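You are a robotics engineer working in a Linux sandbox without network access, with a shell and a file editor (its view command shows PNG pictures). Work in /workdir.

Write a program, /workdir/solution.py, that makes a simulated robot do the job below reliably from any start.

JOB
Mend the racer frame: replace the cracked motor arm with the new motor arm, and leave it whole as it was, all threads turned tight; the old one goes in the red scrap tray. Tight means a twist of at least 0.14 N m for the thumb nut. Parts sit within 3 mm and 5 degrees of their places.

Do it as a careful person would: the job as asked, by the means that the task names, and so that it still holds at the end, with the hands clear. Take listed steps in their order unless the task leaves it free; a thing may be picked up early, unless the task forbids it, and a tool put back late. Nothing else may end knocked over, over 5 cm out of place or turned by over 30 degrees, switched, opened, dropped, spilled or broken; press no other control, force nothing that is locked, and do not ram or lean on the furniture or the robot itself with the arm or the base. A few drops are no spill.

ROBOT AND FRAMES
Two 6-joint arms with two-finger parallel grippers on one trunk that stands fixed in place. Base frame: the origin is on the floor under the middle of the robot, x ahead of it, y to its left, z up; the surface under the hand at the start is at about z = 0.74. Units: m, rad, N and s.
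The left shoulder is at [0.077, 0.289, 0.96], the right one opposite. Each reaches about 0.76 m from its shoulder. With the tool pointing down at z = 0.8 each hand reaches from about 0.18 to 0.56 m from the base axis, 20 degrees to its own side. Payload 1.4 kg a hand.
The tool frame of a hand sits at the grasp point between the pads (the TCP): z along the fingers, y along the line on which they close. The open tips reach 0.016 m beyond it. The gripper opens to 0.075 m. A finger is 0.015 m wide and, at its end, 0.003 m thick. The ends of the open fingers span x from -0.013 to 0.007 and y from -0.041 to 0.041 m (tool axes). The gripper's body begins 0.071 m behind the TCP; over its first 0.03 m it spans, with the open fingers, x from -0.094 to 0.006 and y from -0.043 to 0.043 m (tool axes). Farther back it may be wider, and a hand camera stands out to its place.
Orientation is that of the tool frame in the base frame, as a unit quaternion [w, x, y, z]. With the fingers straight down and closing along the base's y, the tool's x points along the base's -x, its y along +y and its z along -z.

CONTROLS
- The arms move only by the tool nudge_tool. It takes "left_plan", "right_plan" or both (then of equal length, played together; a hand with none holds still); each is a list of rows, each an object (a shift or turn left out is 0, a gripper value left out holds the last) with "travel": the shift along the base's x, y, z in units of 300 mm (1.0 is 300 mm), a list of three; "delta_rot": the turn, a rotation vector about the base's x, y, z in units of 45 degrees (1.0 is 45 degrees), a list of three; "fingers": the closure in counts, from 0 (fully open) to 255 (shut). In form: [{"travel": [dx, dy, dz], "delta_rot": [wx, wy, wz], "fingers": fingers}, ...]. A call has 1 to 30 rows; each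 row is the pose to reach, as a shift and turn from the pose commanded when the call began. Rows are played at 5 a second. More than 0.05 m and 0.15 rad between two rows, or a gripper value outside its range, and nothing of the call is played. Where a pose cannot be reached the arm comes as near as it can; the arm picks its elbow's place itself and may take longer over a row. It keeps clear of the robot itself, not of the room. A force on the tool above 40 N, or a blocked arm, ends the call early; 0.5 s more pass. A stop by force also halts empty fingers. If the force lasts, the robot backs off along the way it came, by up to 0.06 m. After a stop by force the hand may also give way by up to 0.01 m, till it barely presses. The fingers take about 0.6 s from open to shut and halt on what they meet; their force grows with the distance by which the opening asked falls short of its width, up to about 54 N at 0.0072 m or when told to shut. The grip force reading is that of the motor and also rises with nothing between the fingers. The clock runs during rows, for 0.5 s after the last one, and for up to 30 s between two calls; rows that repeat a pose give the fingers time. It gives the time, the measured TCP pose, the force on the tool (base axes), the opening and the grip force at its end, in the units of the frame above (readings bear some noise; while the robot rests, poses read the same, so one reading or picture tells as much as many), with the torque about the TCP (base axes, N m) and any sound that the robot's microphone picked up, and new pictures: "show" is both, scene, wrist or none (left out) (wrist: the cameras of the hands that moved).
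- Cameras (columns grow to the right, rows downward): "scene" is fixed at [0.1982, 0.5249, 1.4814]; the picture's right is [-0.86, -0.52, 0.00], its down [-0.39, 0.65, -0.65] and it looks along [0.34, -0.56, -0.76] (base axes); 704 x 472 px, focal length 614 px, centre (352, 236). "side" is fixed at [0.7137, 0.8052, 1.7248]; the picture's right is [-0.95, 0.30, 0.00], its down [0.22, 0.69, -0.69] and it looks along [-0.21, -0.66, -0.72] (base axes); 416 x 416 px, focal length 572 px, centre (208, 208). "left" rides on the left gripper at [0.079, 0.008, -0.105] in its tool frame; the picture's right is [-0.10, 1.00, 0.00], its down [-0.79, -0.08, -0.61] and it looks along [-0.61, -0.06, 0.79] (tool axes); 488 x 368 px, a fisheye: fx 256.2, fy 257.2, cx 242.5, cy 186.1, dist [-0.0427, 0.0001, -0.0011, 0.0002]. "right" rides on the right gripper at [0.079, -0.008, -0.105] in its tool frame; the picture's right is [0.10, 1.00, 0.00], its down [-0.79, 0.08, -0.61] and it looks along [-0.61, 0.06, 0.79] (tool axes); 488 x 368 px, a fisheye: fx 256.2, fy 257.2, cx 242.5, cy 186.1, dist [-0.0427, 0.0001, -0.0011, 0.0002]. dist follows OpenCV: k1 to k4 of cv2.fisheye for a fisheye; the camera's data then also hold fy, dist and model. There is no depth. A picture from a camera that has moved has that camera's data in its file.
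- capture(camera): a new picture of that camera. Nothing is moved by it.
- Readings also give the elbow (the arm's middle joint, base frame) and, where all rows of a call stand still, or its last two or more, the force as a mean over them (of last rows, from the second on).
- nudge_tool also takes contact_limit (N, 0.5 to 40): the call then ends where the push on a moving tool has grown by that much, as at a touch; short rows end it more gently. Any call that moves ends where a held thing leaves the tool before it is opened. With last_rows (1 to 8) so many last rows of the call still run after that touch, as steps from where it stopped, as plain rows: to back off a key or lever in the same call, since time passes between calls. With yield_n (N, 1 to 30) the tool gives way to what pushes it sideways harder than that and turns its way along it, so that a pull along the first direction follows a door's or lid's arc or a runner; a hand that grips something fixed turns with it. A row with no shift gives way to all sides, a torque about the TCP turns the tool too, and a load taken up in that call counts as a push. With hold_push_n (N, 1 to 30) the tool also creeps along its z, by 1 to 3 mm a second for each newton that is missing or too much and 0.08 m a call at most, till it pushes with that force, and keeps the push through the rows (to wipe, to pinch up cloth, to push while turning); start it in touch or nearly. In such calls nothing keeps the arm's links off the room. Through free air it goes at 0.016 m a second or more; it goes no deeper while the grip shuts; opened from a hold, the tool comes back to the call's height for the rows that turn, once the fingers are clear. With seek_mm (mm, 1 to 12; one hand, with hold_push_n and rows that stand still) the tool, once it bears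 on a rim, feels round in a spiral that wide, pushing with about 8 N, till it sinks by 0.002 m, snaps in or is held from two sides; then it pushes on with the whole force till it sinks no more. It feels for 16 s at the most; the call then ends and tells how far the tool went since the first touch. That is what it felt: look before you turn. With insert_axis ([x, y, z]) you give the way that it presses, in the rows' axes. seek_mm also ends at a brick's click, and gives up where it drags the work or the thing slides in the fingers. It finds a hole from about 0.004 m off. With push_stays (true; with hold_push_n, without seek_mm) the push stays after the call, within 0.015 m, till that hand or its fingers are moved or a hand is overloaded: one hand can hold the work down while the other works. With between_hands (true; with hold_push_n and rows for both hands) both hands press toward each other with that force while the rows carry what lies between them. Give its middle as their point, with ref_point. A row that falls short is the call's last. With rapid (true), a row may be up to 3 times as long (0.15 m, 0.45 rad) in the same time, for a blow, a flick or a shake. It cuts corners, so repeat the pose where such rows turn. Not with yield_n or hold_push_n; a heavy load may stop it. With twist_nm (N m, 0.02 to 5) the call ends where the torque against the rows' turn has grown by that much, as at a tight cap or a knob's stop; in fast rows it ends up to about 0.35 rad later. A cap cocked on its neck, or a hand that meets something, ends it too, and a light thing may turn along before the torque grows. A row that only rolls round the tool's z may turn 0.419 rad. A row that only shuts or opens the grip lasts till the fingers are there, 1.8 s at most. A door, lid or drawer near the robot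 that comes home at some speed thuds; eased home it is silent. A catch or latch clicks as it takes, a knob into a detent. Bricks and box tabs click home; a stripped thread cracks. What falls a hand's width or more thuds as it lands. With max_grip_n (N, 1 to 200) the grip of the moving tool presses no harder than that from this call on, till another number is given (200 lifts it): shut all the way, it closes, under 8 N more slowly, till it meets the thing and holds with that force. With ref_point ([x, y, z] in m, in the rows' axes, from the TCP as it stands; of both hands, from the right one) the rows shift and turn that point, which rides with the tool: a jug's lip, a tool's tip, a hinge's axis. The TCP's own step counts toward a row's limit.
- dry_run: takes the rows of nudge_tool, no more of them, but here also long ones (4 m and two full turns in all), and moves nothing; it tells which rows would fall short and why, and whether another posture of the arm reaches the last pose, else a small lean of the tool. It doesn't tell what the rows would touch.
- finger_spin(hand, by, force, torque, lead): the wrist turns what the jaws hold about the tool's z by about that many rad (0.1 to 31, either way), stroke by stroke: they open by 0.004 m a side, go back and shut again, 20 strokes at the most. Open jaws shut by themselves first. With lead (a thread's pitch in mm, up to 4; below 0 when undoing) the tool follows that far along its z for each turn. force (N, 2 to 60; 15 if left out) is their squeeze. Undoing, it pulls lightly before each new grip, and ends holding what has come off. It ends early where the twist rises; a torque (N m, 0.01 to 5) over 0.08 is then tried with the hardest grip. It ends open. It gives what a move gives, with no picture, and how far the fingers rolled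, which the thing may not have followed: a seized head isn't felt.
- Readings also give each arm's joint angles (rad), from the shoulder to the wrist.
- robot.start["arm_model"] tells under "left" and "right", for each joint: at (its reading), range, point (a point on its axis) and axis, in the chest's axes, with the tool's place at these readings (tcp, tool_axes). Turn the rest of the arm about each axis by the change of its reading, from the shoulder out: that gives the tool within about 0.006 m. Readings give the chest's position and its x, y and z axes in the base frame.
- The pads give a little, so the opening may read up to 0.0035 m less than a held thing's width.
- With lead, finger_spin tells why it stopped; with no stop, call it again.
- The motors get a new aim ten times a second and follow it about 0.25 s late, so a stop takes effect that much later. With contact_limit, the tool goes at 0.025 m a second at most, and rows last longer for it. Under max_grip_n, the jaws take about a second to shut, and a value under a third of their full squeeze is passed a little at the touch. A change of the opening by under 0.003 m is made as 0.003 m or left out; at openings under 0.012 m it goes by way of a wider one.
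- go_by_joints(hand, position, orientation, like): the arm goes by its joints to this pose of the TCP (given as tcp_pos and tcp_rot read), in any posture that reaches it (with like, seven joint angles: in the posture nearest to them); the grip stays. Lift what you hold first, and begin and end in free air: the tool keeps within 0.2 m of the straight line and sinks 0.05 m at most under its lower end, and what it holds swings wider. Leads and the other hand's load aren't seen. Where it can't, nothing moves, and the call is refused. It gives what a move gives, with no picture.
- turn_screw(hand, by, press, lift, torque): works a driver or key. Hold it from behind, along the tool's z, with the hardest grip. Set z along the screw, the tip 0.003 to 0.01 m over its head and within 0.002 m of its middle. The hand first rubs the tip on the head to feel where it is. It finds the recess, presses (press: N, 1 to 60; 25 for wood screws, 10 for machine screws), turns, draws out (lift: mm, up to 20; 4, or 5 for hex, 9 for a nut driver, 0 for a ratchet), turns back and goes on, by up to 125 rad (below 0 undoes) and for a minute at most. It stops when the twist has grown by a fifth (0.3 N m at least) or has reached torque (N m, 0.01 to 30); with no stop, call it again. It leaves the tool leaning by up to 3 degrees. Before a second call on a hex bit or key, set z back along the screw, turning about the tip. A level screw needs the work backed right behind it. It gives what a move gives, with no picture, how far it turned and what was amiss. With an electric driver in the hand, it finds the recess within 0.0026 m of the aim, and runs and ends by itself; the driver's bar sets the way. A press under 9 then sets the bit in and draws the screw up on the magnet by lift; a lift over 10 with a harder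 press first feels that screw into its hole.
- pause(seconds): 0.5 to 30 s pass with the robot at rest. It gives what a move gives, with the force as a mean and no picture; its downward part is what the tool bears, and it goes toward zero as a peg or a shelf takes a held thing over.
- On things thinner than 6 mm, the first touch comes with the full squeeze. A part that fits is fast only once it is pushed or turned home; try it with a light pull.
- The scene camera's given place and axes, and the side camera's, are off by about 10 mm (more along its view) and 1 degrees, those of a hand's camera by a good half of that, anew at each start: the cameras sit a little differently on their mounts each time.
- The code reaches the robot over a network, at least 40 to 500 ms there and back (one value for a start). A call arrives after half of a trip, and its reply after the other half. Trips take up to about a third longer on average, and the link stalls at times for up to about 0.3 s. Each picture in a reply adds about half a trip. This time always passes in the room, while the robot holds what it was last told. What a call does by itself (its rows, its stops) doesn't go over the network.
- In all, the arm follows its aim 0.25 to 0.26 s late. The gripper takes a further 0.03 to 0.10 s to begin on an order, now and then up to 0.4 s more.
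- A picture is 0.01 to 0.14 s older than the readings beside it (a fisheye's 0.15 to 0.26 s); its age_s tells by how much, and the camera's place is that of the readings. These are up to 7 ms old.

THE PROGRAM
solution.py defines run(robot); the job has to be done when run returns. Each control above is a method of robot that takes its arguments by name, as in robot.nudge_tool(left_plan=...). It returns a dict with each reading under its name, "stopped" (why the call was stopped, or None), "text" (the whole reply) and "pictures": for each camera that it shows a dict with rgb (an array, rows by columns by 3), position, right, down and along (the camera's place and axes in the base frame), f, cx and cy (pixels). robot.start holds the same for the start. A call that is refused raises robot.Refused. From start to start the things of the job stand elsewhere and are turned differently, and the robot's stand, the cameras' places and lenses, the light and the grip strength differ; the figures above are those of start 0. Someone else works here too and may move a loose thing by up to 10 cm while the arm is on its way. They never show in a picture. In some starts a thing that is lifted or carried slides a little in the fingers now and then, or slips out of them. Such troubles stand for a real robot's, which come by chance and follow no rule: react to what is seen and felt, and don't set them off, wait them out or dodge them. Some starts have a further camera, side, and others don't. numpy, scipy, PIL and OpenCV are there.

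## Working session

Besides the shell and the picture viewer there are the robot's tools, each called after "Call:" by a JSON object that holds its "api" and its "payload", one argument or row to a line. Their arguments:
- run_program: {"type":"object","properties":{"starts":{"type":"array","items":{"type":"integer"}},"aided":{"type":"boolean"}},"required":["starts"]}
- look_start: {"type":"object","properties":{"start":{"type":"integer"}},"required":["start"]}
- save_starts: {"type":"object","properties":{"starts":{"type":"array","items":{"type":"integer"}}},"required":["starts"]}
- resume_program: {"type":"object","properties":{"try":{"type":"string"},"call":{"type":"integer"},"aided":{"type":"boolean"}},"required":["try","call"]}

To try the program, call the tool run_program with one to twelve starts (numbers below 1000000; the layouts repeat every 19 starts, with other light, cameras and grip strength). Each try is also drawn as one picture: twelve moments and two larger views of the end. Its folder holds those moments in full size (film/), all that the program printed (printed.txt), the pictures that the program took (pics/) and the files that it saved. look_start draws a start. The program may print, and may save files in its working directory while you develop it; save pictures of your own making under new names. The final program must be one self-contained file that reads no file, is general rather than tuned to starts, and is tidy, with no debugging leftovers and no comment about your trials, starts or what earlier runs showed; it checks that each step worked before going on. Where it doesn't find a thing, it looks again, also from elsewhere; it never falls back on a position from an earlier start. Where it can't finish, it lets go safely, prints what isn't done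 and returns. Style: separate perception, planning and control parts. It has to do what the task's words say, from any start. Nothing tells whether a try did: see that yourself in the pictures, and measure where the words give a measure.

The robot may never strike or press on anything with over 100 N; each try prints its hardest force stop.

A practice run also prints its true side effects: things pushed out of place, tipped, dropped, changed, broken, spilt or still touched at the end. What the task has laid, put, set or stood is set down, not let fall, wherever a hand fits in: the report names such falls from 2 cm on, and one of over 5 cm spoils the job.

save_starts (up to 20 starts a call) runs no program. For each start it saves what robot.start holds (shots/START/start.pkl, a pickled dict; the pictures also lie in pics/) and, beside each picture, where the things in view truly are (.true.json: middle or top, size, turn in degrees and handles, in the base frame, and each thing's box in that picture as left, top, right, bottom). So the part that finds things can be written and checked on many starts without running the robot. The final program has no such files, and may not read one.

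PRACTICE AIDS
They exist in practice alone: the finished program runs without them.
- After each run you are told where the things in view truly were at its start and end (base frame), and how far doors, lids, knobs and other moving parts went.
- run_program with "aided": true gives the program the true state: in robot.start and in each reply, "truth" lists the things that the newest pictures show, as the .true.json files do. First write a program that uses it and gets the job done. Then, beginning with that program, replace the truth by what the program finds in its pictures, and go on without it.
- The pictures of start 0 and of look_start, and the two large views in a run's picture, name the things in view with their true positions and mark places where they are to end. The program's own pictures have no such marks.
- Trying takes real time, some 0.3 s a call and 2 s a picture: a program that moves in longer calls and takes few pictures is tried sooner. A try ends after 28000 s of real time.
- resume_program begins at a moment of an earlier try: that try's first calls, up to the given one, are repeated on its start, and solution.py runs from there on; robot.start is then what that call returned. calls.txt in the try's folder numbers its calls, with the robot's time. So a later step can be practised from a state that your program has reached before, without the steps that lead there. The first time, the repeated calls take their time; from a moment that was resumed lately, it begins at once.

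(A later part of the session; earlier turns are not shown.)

View /workdir/v/s.png

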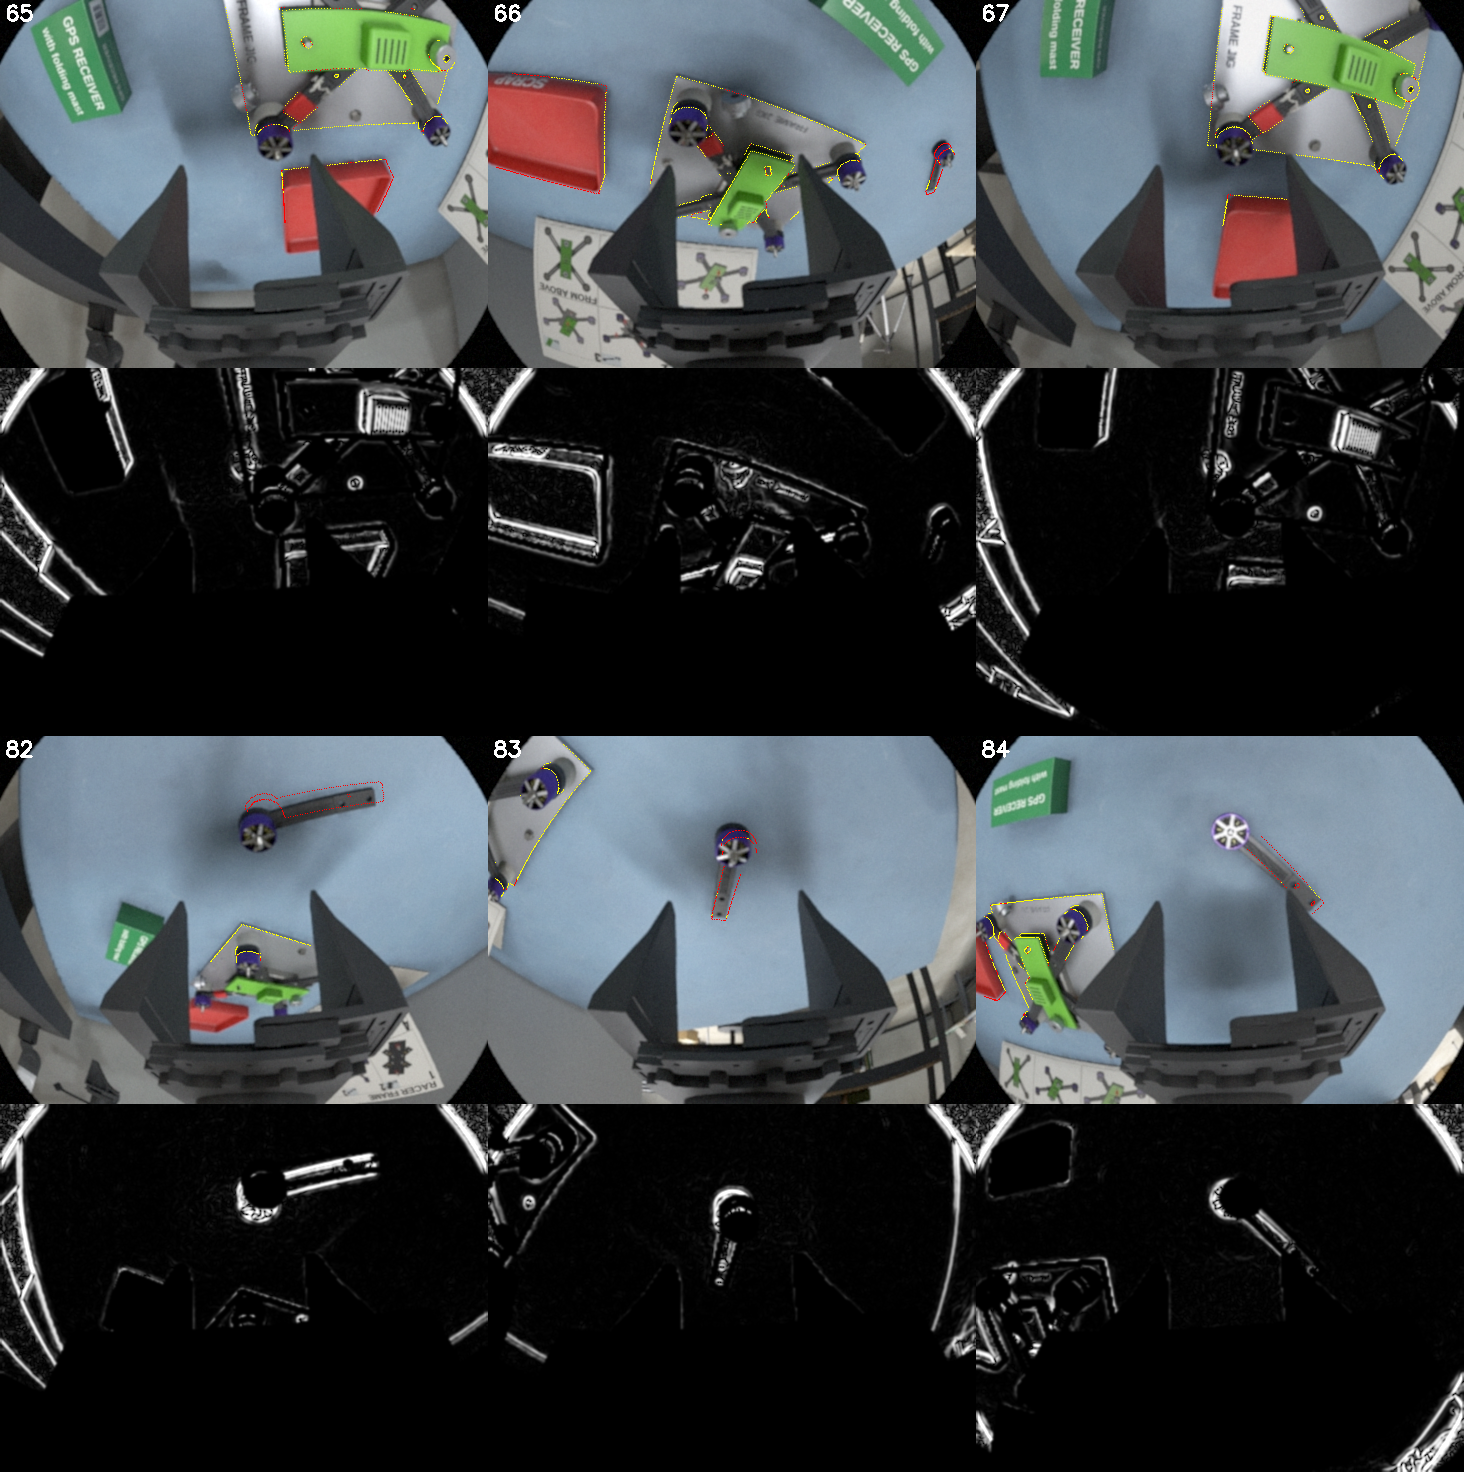

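```bash
cd /workdir/runs; for s in 145 148 153; do echo == $s; sed -n '/DROPPED \[(.thumb/,$p' 025_start$s/dbg.txt | grep -E "hunt|adopt|SETBACK|DROP|any_hold|parking" | awk '/hunt/{n++; if(n>7) next} !/hunt/{n=0} {print}' | cut -c1-150 | head -42; done
```

```text
== 145
[95] DROPPED [('thumb nut', [0.473, 0.262, 0.748], -91.0, 0), ('thumb nut', [0.561, 0.059, 0.756], -168.0, 54)]
[96] DROPPED [('thumb nut', [0.473, 0.262, 0.748], -91.0, 0), ('thumb nut', [0.561, 0.059, 0.756], -168.0, 54)]
[96] SETBACK the thumb nut slipped out of the fingers
[100]   hunt [537. 100.] 0.28 0.23 [474 102  37] t122; 0.07 [479 101  49] t157;
[103]   hunt [474. 102.] 0.2 0.27 [472  99  36] t115; 0.22 [479 105  53] t69;
[106]   hunt [500. 150.] 0.28 0.21 [473 103  37] t120;
[110]   hunt [500. -30.] 0.28 0.23 [431 -55  18] t83; 0.23 [428 -65  31] t74; 0.19 [418 -60  36] t85;
[113]   hunt [431. -55.] 0.2 0.18 [427 -68  31] t56; 0.15 [428 -75  12] t59; 0.15 [455 -52  16] t89;
[116]   hunt [428. -65.] 0.2 0.21 [421 -60  40] t89; 0.19 [429 -67  22] t94; 0.18 [449 -58  16] t90;
[120]   hunt [500. 330.] 0.28 
    adopt [ 308.9  343.1   13.3 -151.1  109.2]   | thumb true [473 262   8] y-91 t0 err [-164.5   88.7    2.7]
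    any_hold ('left', 93, -35, 34)
[173] SETBACK the fingers did not get around the thumb nut
[177]   hunt [309. 347.] 0.28 0.57 [222 354  11] t149; 0.27 [244 354  11] t89;
[180]   hunt [222. 354.] 0.2 0.38 [214 351  12] t12;
[183]   hunt [244. 354.] 0.2 0.26 [225 358   7] t167;
[186]   hunt [300. 330.] 0.28 0.42 [221 354  10] t142; 0.25 [244 353  11] t89;
[189]   hunt [300. 510.] 0.28 
[192]   hunt [500. 330.] 0.28 
[195]   hunt [300. 150.] 0.28 0.13 [379 118  13] t69; 0.10 [282 159  14] t151; 0.09 [410  61  13] t68;
    adopt [215.5 351.3   3.4  45.3  12.5]   | thumb true [473 262   8] y-91 t0 err [-259.2   89.2    3.2]
    any_hold ('left', 45, -35, 0)
[247] SETBACK the fingers did not shut on the thumb nut
[252]   hunt [215. 353.] 0.28 0.37 [238 348   8] t67; 0.34 [205 350  10] t139; 0.26 [228 352  14] t113;
[255]   hunt [238. 348.] 0.2 0.36 [241 348   9] t78; 0.19 [207 352  13] t92;
    adopt [241.1 356.4   7.2  13.4  78.4]   | thumb true [473 262   8] y-91 t0 err [-232.    86.6    0.8]
    any_hold None
[258] SETBACK the thumb nut cannot be reached
[261]   hunt [241. 352.] 0.28 0.49 [205 353   8] t158; 0.42 [239 348  13] t79; 0.29 [224 345  13] t96;
[264]   hunt [205. 353.] 0.2 0.32 [226 352  12] t118; 0.28 [239 348  10] t62; 0.25 [210 350  13] t100;
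[267]   hunt [239. 348.] 0.2 0.35 [236 347   9] t98; 0.10 [240 361  11] t99;
    adopt [ 236.   337.7   10.4 -179.5   97.8]   | thumb true [473 262   8] y-91 t0 err [-237.    83.7    1.3]
    any_hold ('left', 86, 15, 74)
[275] SETBACK the fingers did not get around the thumb nut
[279]   hunt [233. 341.] 0.28 0.42 [232 346  11] t79; 0.35 [209 348  11] t92;
[282]   hunt [232. 346.] 0.2 0.21 [221 352  14] t113; 0.21 [234 346   9] t67; 0.21 [207 354  14] t113;
[285]   hunt [209. 348.] 0.2 0.44 [225 347   9] t84; 0.32 [188 356   8] t161;
[288]   hunt [300. 330.] 0.28 0.37 [185 355   8] t162; 0.36 [234 346   9] t68; 0.26 [208 351  12] t93;
[291]   hunt [185. 355.] 0.2 0.45 [190 351  13] t92; 0.34 [209 349  12] t86; 0.14 [163 346   9] t85;
    adopt [180.8 351.8  13.2  84.5  92.1]   | thumb true [473 262   8] y-91 t0 err [-284.3   88.9    4.9]
    any_hold ('left', -6, -25, 27)
[299] SETBACK the fingers did not shut on the thumb nut
== 148
[234] DROPPED [('thumb nut', [0.452, 0.133, 0.786], 112.0, 125), ('thumb nut', [0.322, 0.064, 0.748], -92.0, 0)]
[235] DROPPED [('thumb nut', [0.452, 0.133, 0.786], 112.0, 125), ('thumb nut', [0.322, 0.064, 0.748], -92.0, 0)]
[235] SETBACK the thumb nut slipped out of the fingers
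[240]   hunt [437. 158.] 0.28 0.22 [462 139  34] t30; 0.16 [478 159  34] t26;
[243]   hunt [462. 139.] 0.2 0.28 [459 140  35] t144; 0.22 [479 151  37] t120; 0.16 [486 153  49] t53;
[246]   hunt [478. 159.] 0.2 0.27 [458 136  35] t150; 0.23 [489 151  47] t47; 0.21 [477 150  37] t122;
[249]   hunt [500. 150.] 0.28 0.25 [460 138  36] t130; 0.18 [454 147  32] t59;
[252]   hunt [300. 150.] 0.28 0.19 [381 165  13] t69; 0.11 [394 153  14] t111; 0.10 [271 109  10] t96;
[255]   hunt [381. 165.] 0.2 0.14 [389 134  14] t96; 0.09 [407 137  15] t88; 0.09 [389 176  13] t90;
[258]   hunt [500. 330.] 0.28 0.18 [483 239  13] t93;
    adopt [454.5 137.6  42.7 120.8 144.1]   | thumb true [452 133  46] y112 t125 err [ 6.8  6.3 -9.8]
    any_hold None
[319] SETBACK the thumb nut cannot be reached
[322]   hunt [457. 138.] 0.28 0.27 [461 137  36] t142; 0.20 [431 203  17] t120; 0.18 [479 152  37] t124;
[325]   hunt [461. 137.] 0.2 0.29 [460 137  35] t152; 0.24 [490 152  47] t45; 0.22 [480 152  37] t120;
[328]   hunt [431. 203.] 0.2 0.19 [426 207  19] t112; 0.12 [438 202  18] t92;
[331]   hunt [479. 152.] 0.2 0.29 [461 140  36] t138; 0.22 [485 152  47] t46; 0.15 [479 156  36] t135;
[334]   hunt [500. 150.] 0.28 0.23 [461 138  36] t131; 0.18 [487 239  12] t86; 0.18 [455 149  33] t61;
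[337]   hunt [487. 239.] 0.2 0.13 [484 241  14] t82;
[340]   hunt [300. 150.] 0.28 0.17 [382 162  13] t68; 0.13 [395 152  14] t112; 0.10 [396 132  15] t113;
    adopt [456.  138.9  42.7 -21.  152.2]   | thumb true [452 133  46] y112 t125 err [  7.4   4.6 -10.4]
    any_hold None
[401] SETBACK the thumb nut cannot be reached
[404]   hunt [458. 138.] 0.28 0.28 [462 138  36] t142; 0.19 [481 154  37] t123;
[407]   hunt [462. 138.] 0.2 0.30 [461 138  35] t148; 0.23 [481 151  37] t120;
[410]   hunt [481. 154.] 0.2 0.28 [461 139  35] t147; 0.22 [483 152  47] t47; 0.21 [477 156  34] t85;
[413]   hunt [500. 150.] 0.28 0.26 [462 140  36] t139; 0.20 [487 239  13] t86; 0.19 [478 155  37] t124;
[416]   hunt [487. 239.] 0.2 0.12 [484 241  13] t86;
[419]   hunt [300. 150.] 0.28 0.12 [396 154  15] t112; 0.11 [389 133  18] t129; 0.08 [290 215   8] t10;
[423]   hunt [500. -30.] 0.28 0.22 [430 -12  35] t49; 0.21 [418 -37  36] t94; 0.20 [ 479 -110   13] t67;
    adopt [456.6 139.2  42.7 129.  148.1]   | thumb true [452 133  46] y112 t125 err [  8.6   4.8 -10.1]
    any_hold None
[474] SETBACK the thumb nut cannot be reached
[477]   hunt [459. 139.] 0.28 0.27 [462 137  36] t138; 0.17 [479 160  35] t32;
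[480]   hunt [462. 137.] 0.2 0.30 [461 138  35] t150; 0.23 [481 152  37] t123;
[483]   hunt [479. 160.] 0.2 0.29 [460 138  35] t151; 0.21 [481 152  38] t120; 0.18 [488 155  49] t55;
[486]   hunt [500. 150.] 0.28 0.24 [463 140  36] t132;
[489]   hunt [300. 150.] 0.28 0.14 [386 153  13] t103; 0.10 [397 137  14] t111; 0.08 [277 126   8] t158;
[493]   hunt [500. -30.] 0.28 0.24 [428 -11  33] t50; 0.23 [ 478 -109   13] t63; 0.21 [420   5  10] t58;
[497]   hunt [428. -11.] 0.2 0.16 [433   0  13] t90; 0.14 [422 -11  36] t53; 0.13 [446   0  12] t87;
    adopt [456.6 138.7  42.7  -7.4 150.4]   | thumb true [452 133  46] y112 t125 err [  8.4   4.7 -10.3]
    any_hold None
== 153
[90] DROPPED [('thumb nut', [0.477, 0.31, 0.748], -101.0, 0), ('thumb nut', [0.508, 0.153, 0.786], 154.0, 120)]
[91] DROPPED [('thumb nut', [0.477, 0.31, 0.748], -101.0, 0), ('thumb nut', [0.508, 0.153, 0.786], 154.0, 120)]
[91] SETBACK the thumb nut slipped out of the fingers
[96]   hunt [525. 152.] 0.28 0.29 [495 152  33] t57; 0.19 [507 149  34] t19; 0.18 [470 156  34] t25;
[99]   hunt [495. 152.] 0.2 0.31 [496 151  34] t52; 0.24 [481 151  53] t70; 0.23 [471 148  37] t122;
    adopt [488.7 151.4  28.4 108.9  52.1]   | thumb true [508 153  46] y154 t120 err [-13.   -1.7 -12.7]
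    any_hold None
[102] SETBACK the thumb nut cannot be reached
[105]   hunt [492. 151.] 0.28 0.28 [497 152  34] t52; 0.27 [469 150  36] t111;
[108]   hunt [497. 152.] 0.2 0.31 [496 152  34] t52; 0.21 [482 150  47] t46; 0.17 [472 156  34] t27;
    adopt [488.8 151.5  28.5 111.2  52.4]   | thumb true [508 153  46] y154 t120 err [-12.9  -1.  -12.6]
    any_hold None
[111] SETBACK the thumb nut cannot be reached
[114]   hunt [492. 152.] 0.28 0.28 [497 151  34] t53; 0.25 [470 149  36] t111;
[117]   hunt [497. 151.] 0.2 0.29 [496 151  34] t52; 0.17 [473 145  38] t114; 0.17 [507 147  32] t146;
[120]   hunt [470. 149.] 0.2 0.27 [485 152  50] t63; 0.24 [493 149  34] t65; 0.22 [471 148  37] t124;
[123]   hunt [500. 150.] 0.28 0.29 [497 151  34] t51; 0.21 [469 150  36] t114; 0.15 [478  63  15] t127;
[126]   hunt [500. 330.] 0.28 0.24 [471 385   9] t97; 0.19 [476 237  13] t96; 0.07 [448 415  10] t117;
[129]   hunt [471. 385.] 0.2 0.22 [440 402  10] t83; 0.16 [465 386  12] t91;
[132]   hunt [476. 237.] 0.2 0.13 [476 234  14] t111;
    adopt [ 532.  -177.6   17.4 -107.5  113.6]   | thumb true [508 153  46] y154 t120 err [  16.7 -330.5  -31.8]
    any_hold None
[199] SETBACK the thumb nut cannot be reached
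[202]   hunt [ 528. -178.] 0.28 0.38 [ 525 -176   14] t110; 0.35 [ 521 -146   16] t64; 0.28 [ 520 -117   16] t67;
[205]   hunt [ 525. -176.] 0.2 0.34 [ 524 -160   13] t99; 0.30 [ 520 -144   16] t69; 0.27 [ 523 -185   15] t113;
[208]   hunt [ 521. -146.] 0.2 0.27 [ 521 -135   18] t115; 0.26 [ 521 -113   15] t77; 0.22 [ 520 -170   18] t113;
[211]   hunt [ 520. -117.] 0.2 0.30 [ 521 -107   18] t119; 0.29 [ 524 -128   16] t62;
[214]   hunt [ 500. -210.] 0.28 0.41 [ 516 -187   30] t72; 0.39 [ 524 -174   16] t107; 0.22 [ 396 -191   12] t8;
[217]   hunt [ 516. -187.] 0.2 0.36 [ 525 -158   15] t105; 0.32 [ 524 -172   14] t101; 0.29 [ 517 -187   30] t82;
[220]   hunt [ 396. -191.] 0.2 0.12 [ 403 -189   10] t12; 0.12 [ 399 -172   10] t36; 0.07 [ 390 -207   12] t159;
    adopt [484.9 151.9  28.7  99.3  55.6]   | thumb true [508 153  46] y154 t120 err [-16.5  -0.7 -12.7]
    any_hold None
[289] SETBACK the thumb nut cannot be reached
[292]   hunt [488. 152.] 0.28 0.28 [493 149  34] t51; 0.26 [465 148  36] t113; 0.18 [476 236  12] t70;
[295]   hunt [493. 149.] 0.2 0.32 [492 151  34] t54; 0.24 [476 150  53] t70; 0.21 [505 150  34] t53;
    adopt [485.2 151.1  28.5 110.6  54.4]   | thumb true [508 153  46] y154 t120 err [-16.3  -1.6 -12.8]
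    any_hold None
[298] SETBACK the thumb nut cannot be reached
```

```bash
cd /workdir/dev; ls; cat mk.sh; wc -l geo.py cam.py kin.py solids.py shapes.py belief.py fit.py find.py lying.py arm.py bench.py plan.py hand.py skills.py job.py
```

```text
all.py
arm.py
belief.py
bench.py
cam.py
dbg.py
dv.py
e1.py
e2.py
e3.py
e4.py
e5.py
e6.py
e7.py
e8.py
e9.py
ed.py
ev.py
fallback_023.py
find.py
fit.py
geo.py
hand.py
job.py
kin.py
lg.sh
load.py
looks.pkl
lying.py
mk.sh
mont.py
old
old10
old2
old3
old4
old5
old6
old7
old8
old9
opt.py
plan.py
shapes.py
skills.py
solids.py
st.py
sv.py
t22.py
t30.py
t31.py
t32.py
t33.py
t34.py
t35.py
t36.py
t37.py
t38.py
t39.py
t40.py
t41.py
t42.py
t43.py
t44.py
t45.py
t46.py
t47.py
t48.py
t49.py
t50.py
t51.py
t52.py
t53.py
t54.py
t55.py
t56.py
t57.py
t58.py
t59.py
t60.py
t61.py
t62.py
t63.py
t64.py
t65.py
t66.py
t67.py
t68.py
t69.py
t70.py
t71.py
t72.py
t73.py
t74.py
tq.py
x1.py
x2.py
zp.py
zv.py
zw.py
#!/bin/bash
cd /workdir/dev; cat geo.py cam.py kin.py solids.py shapes.py belief.py fit.py find.py lying.py arm.py bench.py plan.py hand.py skills.py job.py "$@" > ../solution.py; python3 -m py_compile ../solution.py
   117 geo.py
    47 cam.py
    74 kin.py
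   185 solids.py
   137 shapes.py
   144 belief.py
   104 fit.py
    74 find.py
   147 lying.py
    63 arm.py
   218 bench.py
   222 plan.py
   132 hand.py
   299 skills.py
   274 job.py
  2237 total
```

```bash
cd /workdir/dev; cat lying.py
```

```text
RELIEF_CELLS = 80


def disc(size):
    return cv2.getStructuringElement(cv2.MORPH_ELLIPSE, (size, size))


def soften(layer, blur):
    return cv2.GaussianBlur(layer.astype(np.float32), (0, 0), blur)


class Glimpse(Overhead):
    """A close picture, with the direction of those of its edges that no known thing accounts for."""

    def __init__(self, view, camera, table, things, covers):
        super().__init__(view, camera, table, covers)
        self.depth, known = self.render([thing for thing in things if thing.shape is not BOX_SHAPE] + covers, 2)
        plain = (cv2.dilate(known, disc(7)) == cv2.erode(known, disc(7))) & ~np.isin(known, [UNKNOWN, SHINY])
        plain &= cv2.dilate(cv2.morphologyEx(cv2.medianBlur(self.kinds["teal"], 5), cv2.MORPH_CLOSE, disc(21)), disc(7)) < 0.5
        fine = soften(look_of(view.rgb), 1) - 0.7 * soften(look_of(view.rgb), 3)
        doubled = (cv2.Sobel(fine, -1, 1, 0) + 1j * cv2.Sobel(fine, -1, 0, 1)) ** 2
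        strength = np.abs(doubled).sum(-1)
        doubled = doubled.sum(-1) / (strength + 25 * np.median(strength[plain]) + 0.06) * plain
        self.grain = {blur: soften(np.dstack([doubled.real, doubled.imag]), blur) for blur in (1, 2, 4, 5)}
        strange = 1 - cv2.dilate(np.float32(known == MATERIALS.index("purple")), disc(13))
        self.kinds.update(edgy=2 * np.maximum(soften(np.abs(doubled), 5) - np.linalg.norm(self.grain[5], axis=-1), 0),
                          purple=soften(self.kinds["purple"] * strange, 5), green=cv2.blur(self.kinds["green"], (41, 41)))

    def likeness(self, shape, frame, trials, blur):
        """How well the picture shows the edges of a shape at trial poses, which lie near a frame."""
        near = self.back @ frame
        points, tangents = (np.vstack(part)[::blur] for part in zip(*(solid.edges(inverse(near)[:3, 3]) for solid in shape)))
        seen = carry(near, points)
        shown = first_hits([shape], [near], unit(seen))[0] > np.linalg.norm(seen, axis=1) - 0.7 * MM
        along = (self.view.project(seen + 1e-4 * tangents @ near[:3, :3].T) - self.view.project(seen))[shown] @ (1, 1j)
        across = -along ** 2 / np.abs(along) / np.abs(along).max()
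        seen = carry_all(self.back @ trials, points[shown])
        pixels = self.view.project(seen).astype(np.float32)
        clear = cv2.remap(self.depth, pixels, None, cv2.INTER_NEAREST) > np.linalg.norm(seen, axis=-1) - 6 * MM
        grain = cv2.remap(self.grain[blur], pixels, None, cv2.INTER_LINEAR) * clear[..., None]
        return (across.real @ grain[..., 0] + across.imag @ grain[..., 1]) / math.sqrt(np.abs(across).sum() * 100 / blur)


def relief(things, spots):
    """The height over the table of the topmost thing at each of some spots."""
    eye = np.array([*spots.reshape(-1, 2).mean(0), TABLE_HEIGHT + 20])
    rays = unit(np.pad(spots.reshape(-1, 2) - eye[:2], ((0, 0), (0, 1)), constant_values=-20))
    depth = first_hits([thing.shape for thing in things], [pose(-eye) @ thing.world for thing in things], rays)[0]
    return (20 + depth * rays[:, 2]).reshape(spots.shape[:-1])


class Hunt:
    """The search for a part, however it lies, in several glimpses of one region."""

    def __init__(self, kind, glimpses, middle, floors, things):
        self.kind, self.fall, self.glimpses = kind, kind.fall, glimpses
        self.core, self.small = np.array(kind.fall.core) * MM, kind is NUT
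        self.corners = np.vstack([solid.corners[::2] if len(solid.corners) > 8 else solid.points[::3] for solid in kind.fall.shape if len(solid.points)])
        self.middle, self.random = middle[:2], np.random.default_rng(0)
        cells = np.moveaxis(np.indices([2 * RELIEF_CELLS + 1] * 2), 0, -1) - RELIEF_CELLS
        self.reliefs = [relief(group, self.middle + cells * CELL) for group in (floors, things)]

    def heights(self, points):
        """How high points lie over the floor under them, and over the topmost thing there."""
        cells = np.clip(np.round((points[..., :2] - self.middle) / CELL).astype(int), -RELIEF_CELLS, RELIEF_CELLS)
        i, j = np.moveaxis(cells + RELIEF_CELLS, -1, 0)
        return [points[..., 2] - TABLE_HEIGHT - heights[i, j] for heights in self.reliefs]

    def oddness(self, trials):
        """How much speaks against poses: that the part is sunk in the floor, floats, or perches on something."""
        over_floor, over_top = (heights.min(0) for heights in self.heights(carry_all(trials, self.corners)))
        return (ramp(over_floor, -2 * MM, -12 * MM) + ramp(over_top, 2 * MM, 12 * MM)) / 2 + 0.15 * ramp(over_floor, 3 * MM, 8 * MM)

    def clusters(self, reach):
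        """Groups of places at which all glimpses show something like the part's core, the likeliest first."""
        xs, ys = (np.arange(-reach, reach, CELL) + centre for centre in self.middle)
        heights = np.arange(8, 64, 2.5 if self.small else 5) * MM
        places = np.stack(np.meshgrid(xs, ys, TABLE_HEIGHT + heights, indexing="ij"), -1)
        score = np.dstack([np.mean([np.sqrt(glimpse.layer(self.fall.look, xs, ys, height, 0.05)) for glimpse in self.glimpses], 0)
                           for height in heights]) * (1 - 2 * heights)
        if self.small:
            on_floor, on_top = (np.abs(over - 10 * MM) < 3 * MM for over in self.heights(places))
            score *= np.maximum(on_floor, 0.7 * on_top)
        for _ in range(30 if self.small else 3):
            top, distance = score.max(), np.linalg.norm(places - places.reshape(-1, 3)[score.argmax()], axis=-1)
            if top < 0.25:
                return
            yield places[(distance < 16 * MM) & (score > (0.5 if self.small else 0.8) * top)]
            score[distance < (16 if self.small else 30) * MM] = 0

    def postures(self):
        for roll, pitch in itertools.product(self.fall.rolls, self.fall.pitches):
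            yaws = np.arange(0, 360 / max(1, self.kind.symmetry), self.fall.yaw_step)
            for yaw in yaws if self.kind.symmetry or roll % 180 else [0]:
                yield pose(rotation=Rotation.from_euler("xyz", (roll, pitch, yaw), degrees=True).as_matrix()) @ pose(-self.core)

    def scores(self, frame, trials, blur):
        return np.mean([glimpse.likeness(self.fall.shape, frame, trials, blur) for glimpse in self.glimpses], 0) - self.oddness(trials)

    def best_of(self, frame, trials, blur):
        scores = self.scores(frame, trials, blur)
        return scores.max(), trials[scores.argmax()]

    def polish(self, frame, blurs):
        """Climb from a pose to a better one: each round of chance trials is spread like the best of the round before."""
        pivot, lever = self.corners.mean(0), max(10 * MM, np.ptp(self.corners[:, 0]) / 3)
        scatter = np.eye(6) * (blurs[0] * MM) ** 2
        for blur in blurs:
            steps = np.vstack([np.zeros(6), self.random.multivariate_normal(np.zeros(6), scatter, 200)])
            moves = np.tile(np.eye(4), (len(steps), 1, 1))
            moves[:, :3, 3], moves[:, :3, :3] = steps[:, :3], Rotation.from_rotvec(steps[:, 3:] / (12 * MM, lever, lever)).as_matrix()
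            trials = frame @ pose(pivot) @ moves @ pose(-pivot)
            scores = self.scores(frame, trials, blur)
            best = steps[np.argsort(-scores)[:20]]
            frame, scatter = trials[scores.argmax()], best.T @ best / len(best) + np.eye(6) * (0.1 * blur * MM) ** 2
        return scores.max(), frame

    def distinct(self, found, count, angle):
        """The best few of some scored poses, leaving out those that lie near a better one and are turned like it."""
        kept = []
        for score, frame in sorted(found, key=lambda pair: -pair[0]):
            if len(kept) < count and not any(np.linalg.norm(carry(frame, self.core) - carry(other, self.core)) < 12 * MM
                                             and self.turned(frame, other) < angle for _, other in kept):
                kept.append((score, frame))
        return kept

    def turned(self, frame, other):
        between = inverse(other) @ frame
        return np.linalg.norm(turn_of(between[:3, :3])) if self.kind.symmetry else tilt_of(between)

    def aloneness(self, frame):
        """How clearly a small part at a pose has bare table all around it, so that nothing else can pass for it."""
        around = circle(*carry(frame, self.core), 24 * MM, 24)[0]
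        bare = [glimpse.looks("table", around[None], 0).mean() for glimpse in self.glimpses]
        return ramp(np.median(bare), 0.65, 0.9) * self.small

    def find(self, reach):
        """The likeliest places of the part within a reach of the middle: how well it fits at each, and its pose."""
        blur, found = 2 if self.small else 4, []
        for places in self.clusters(reach):
            shifts = np.array([pose(place) for place in places])
            found += [self.best_of(pose(places.mean(0)) @ posture, shifts @ posture, blur) for posture in self.postures()]
        for count, blurs in ((40, (blur,) * 4), (15, (blur,) * 3 + (2,) * 5), (7, (2,) * 4 + (1,) * 8)):
            found = [self.polish(frame, blurs) for _, frame in self.distinct(found, count, 6 * DEG)]
        return self.distinct([(score * (1 + self.aloneness(frame)), frame) for score, frame in found], 3, math.inf)
```

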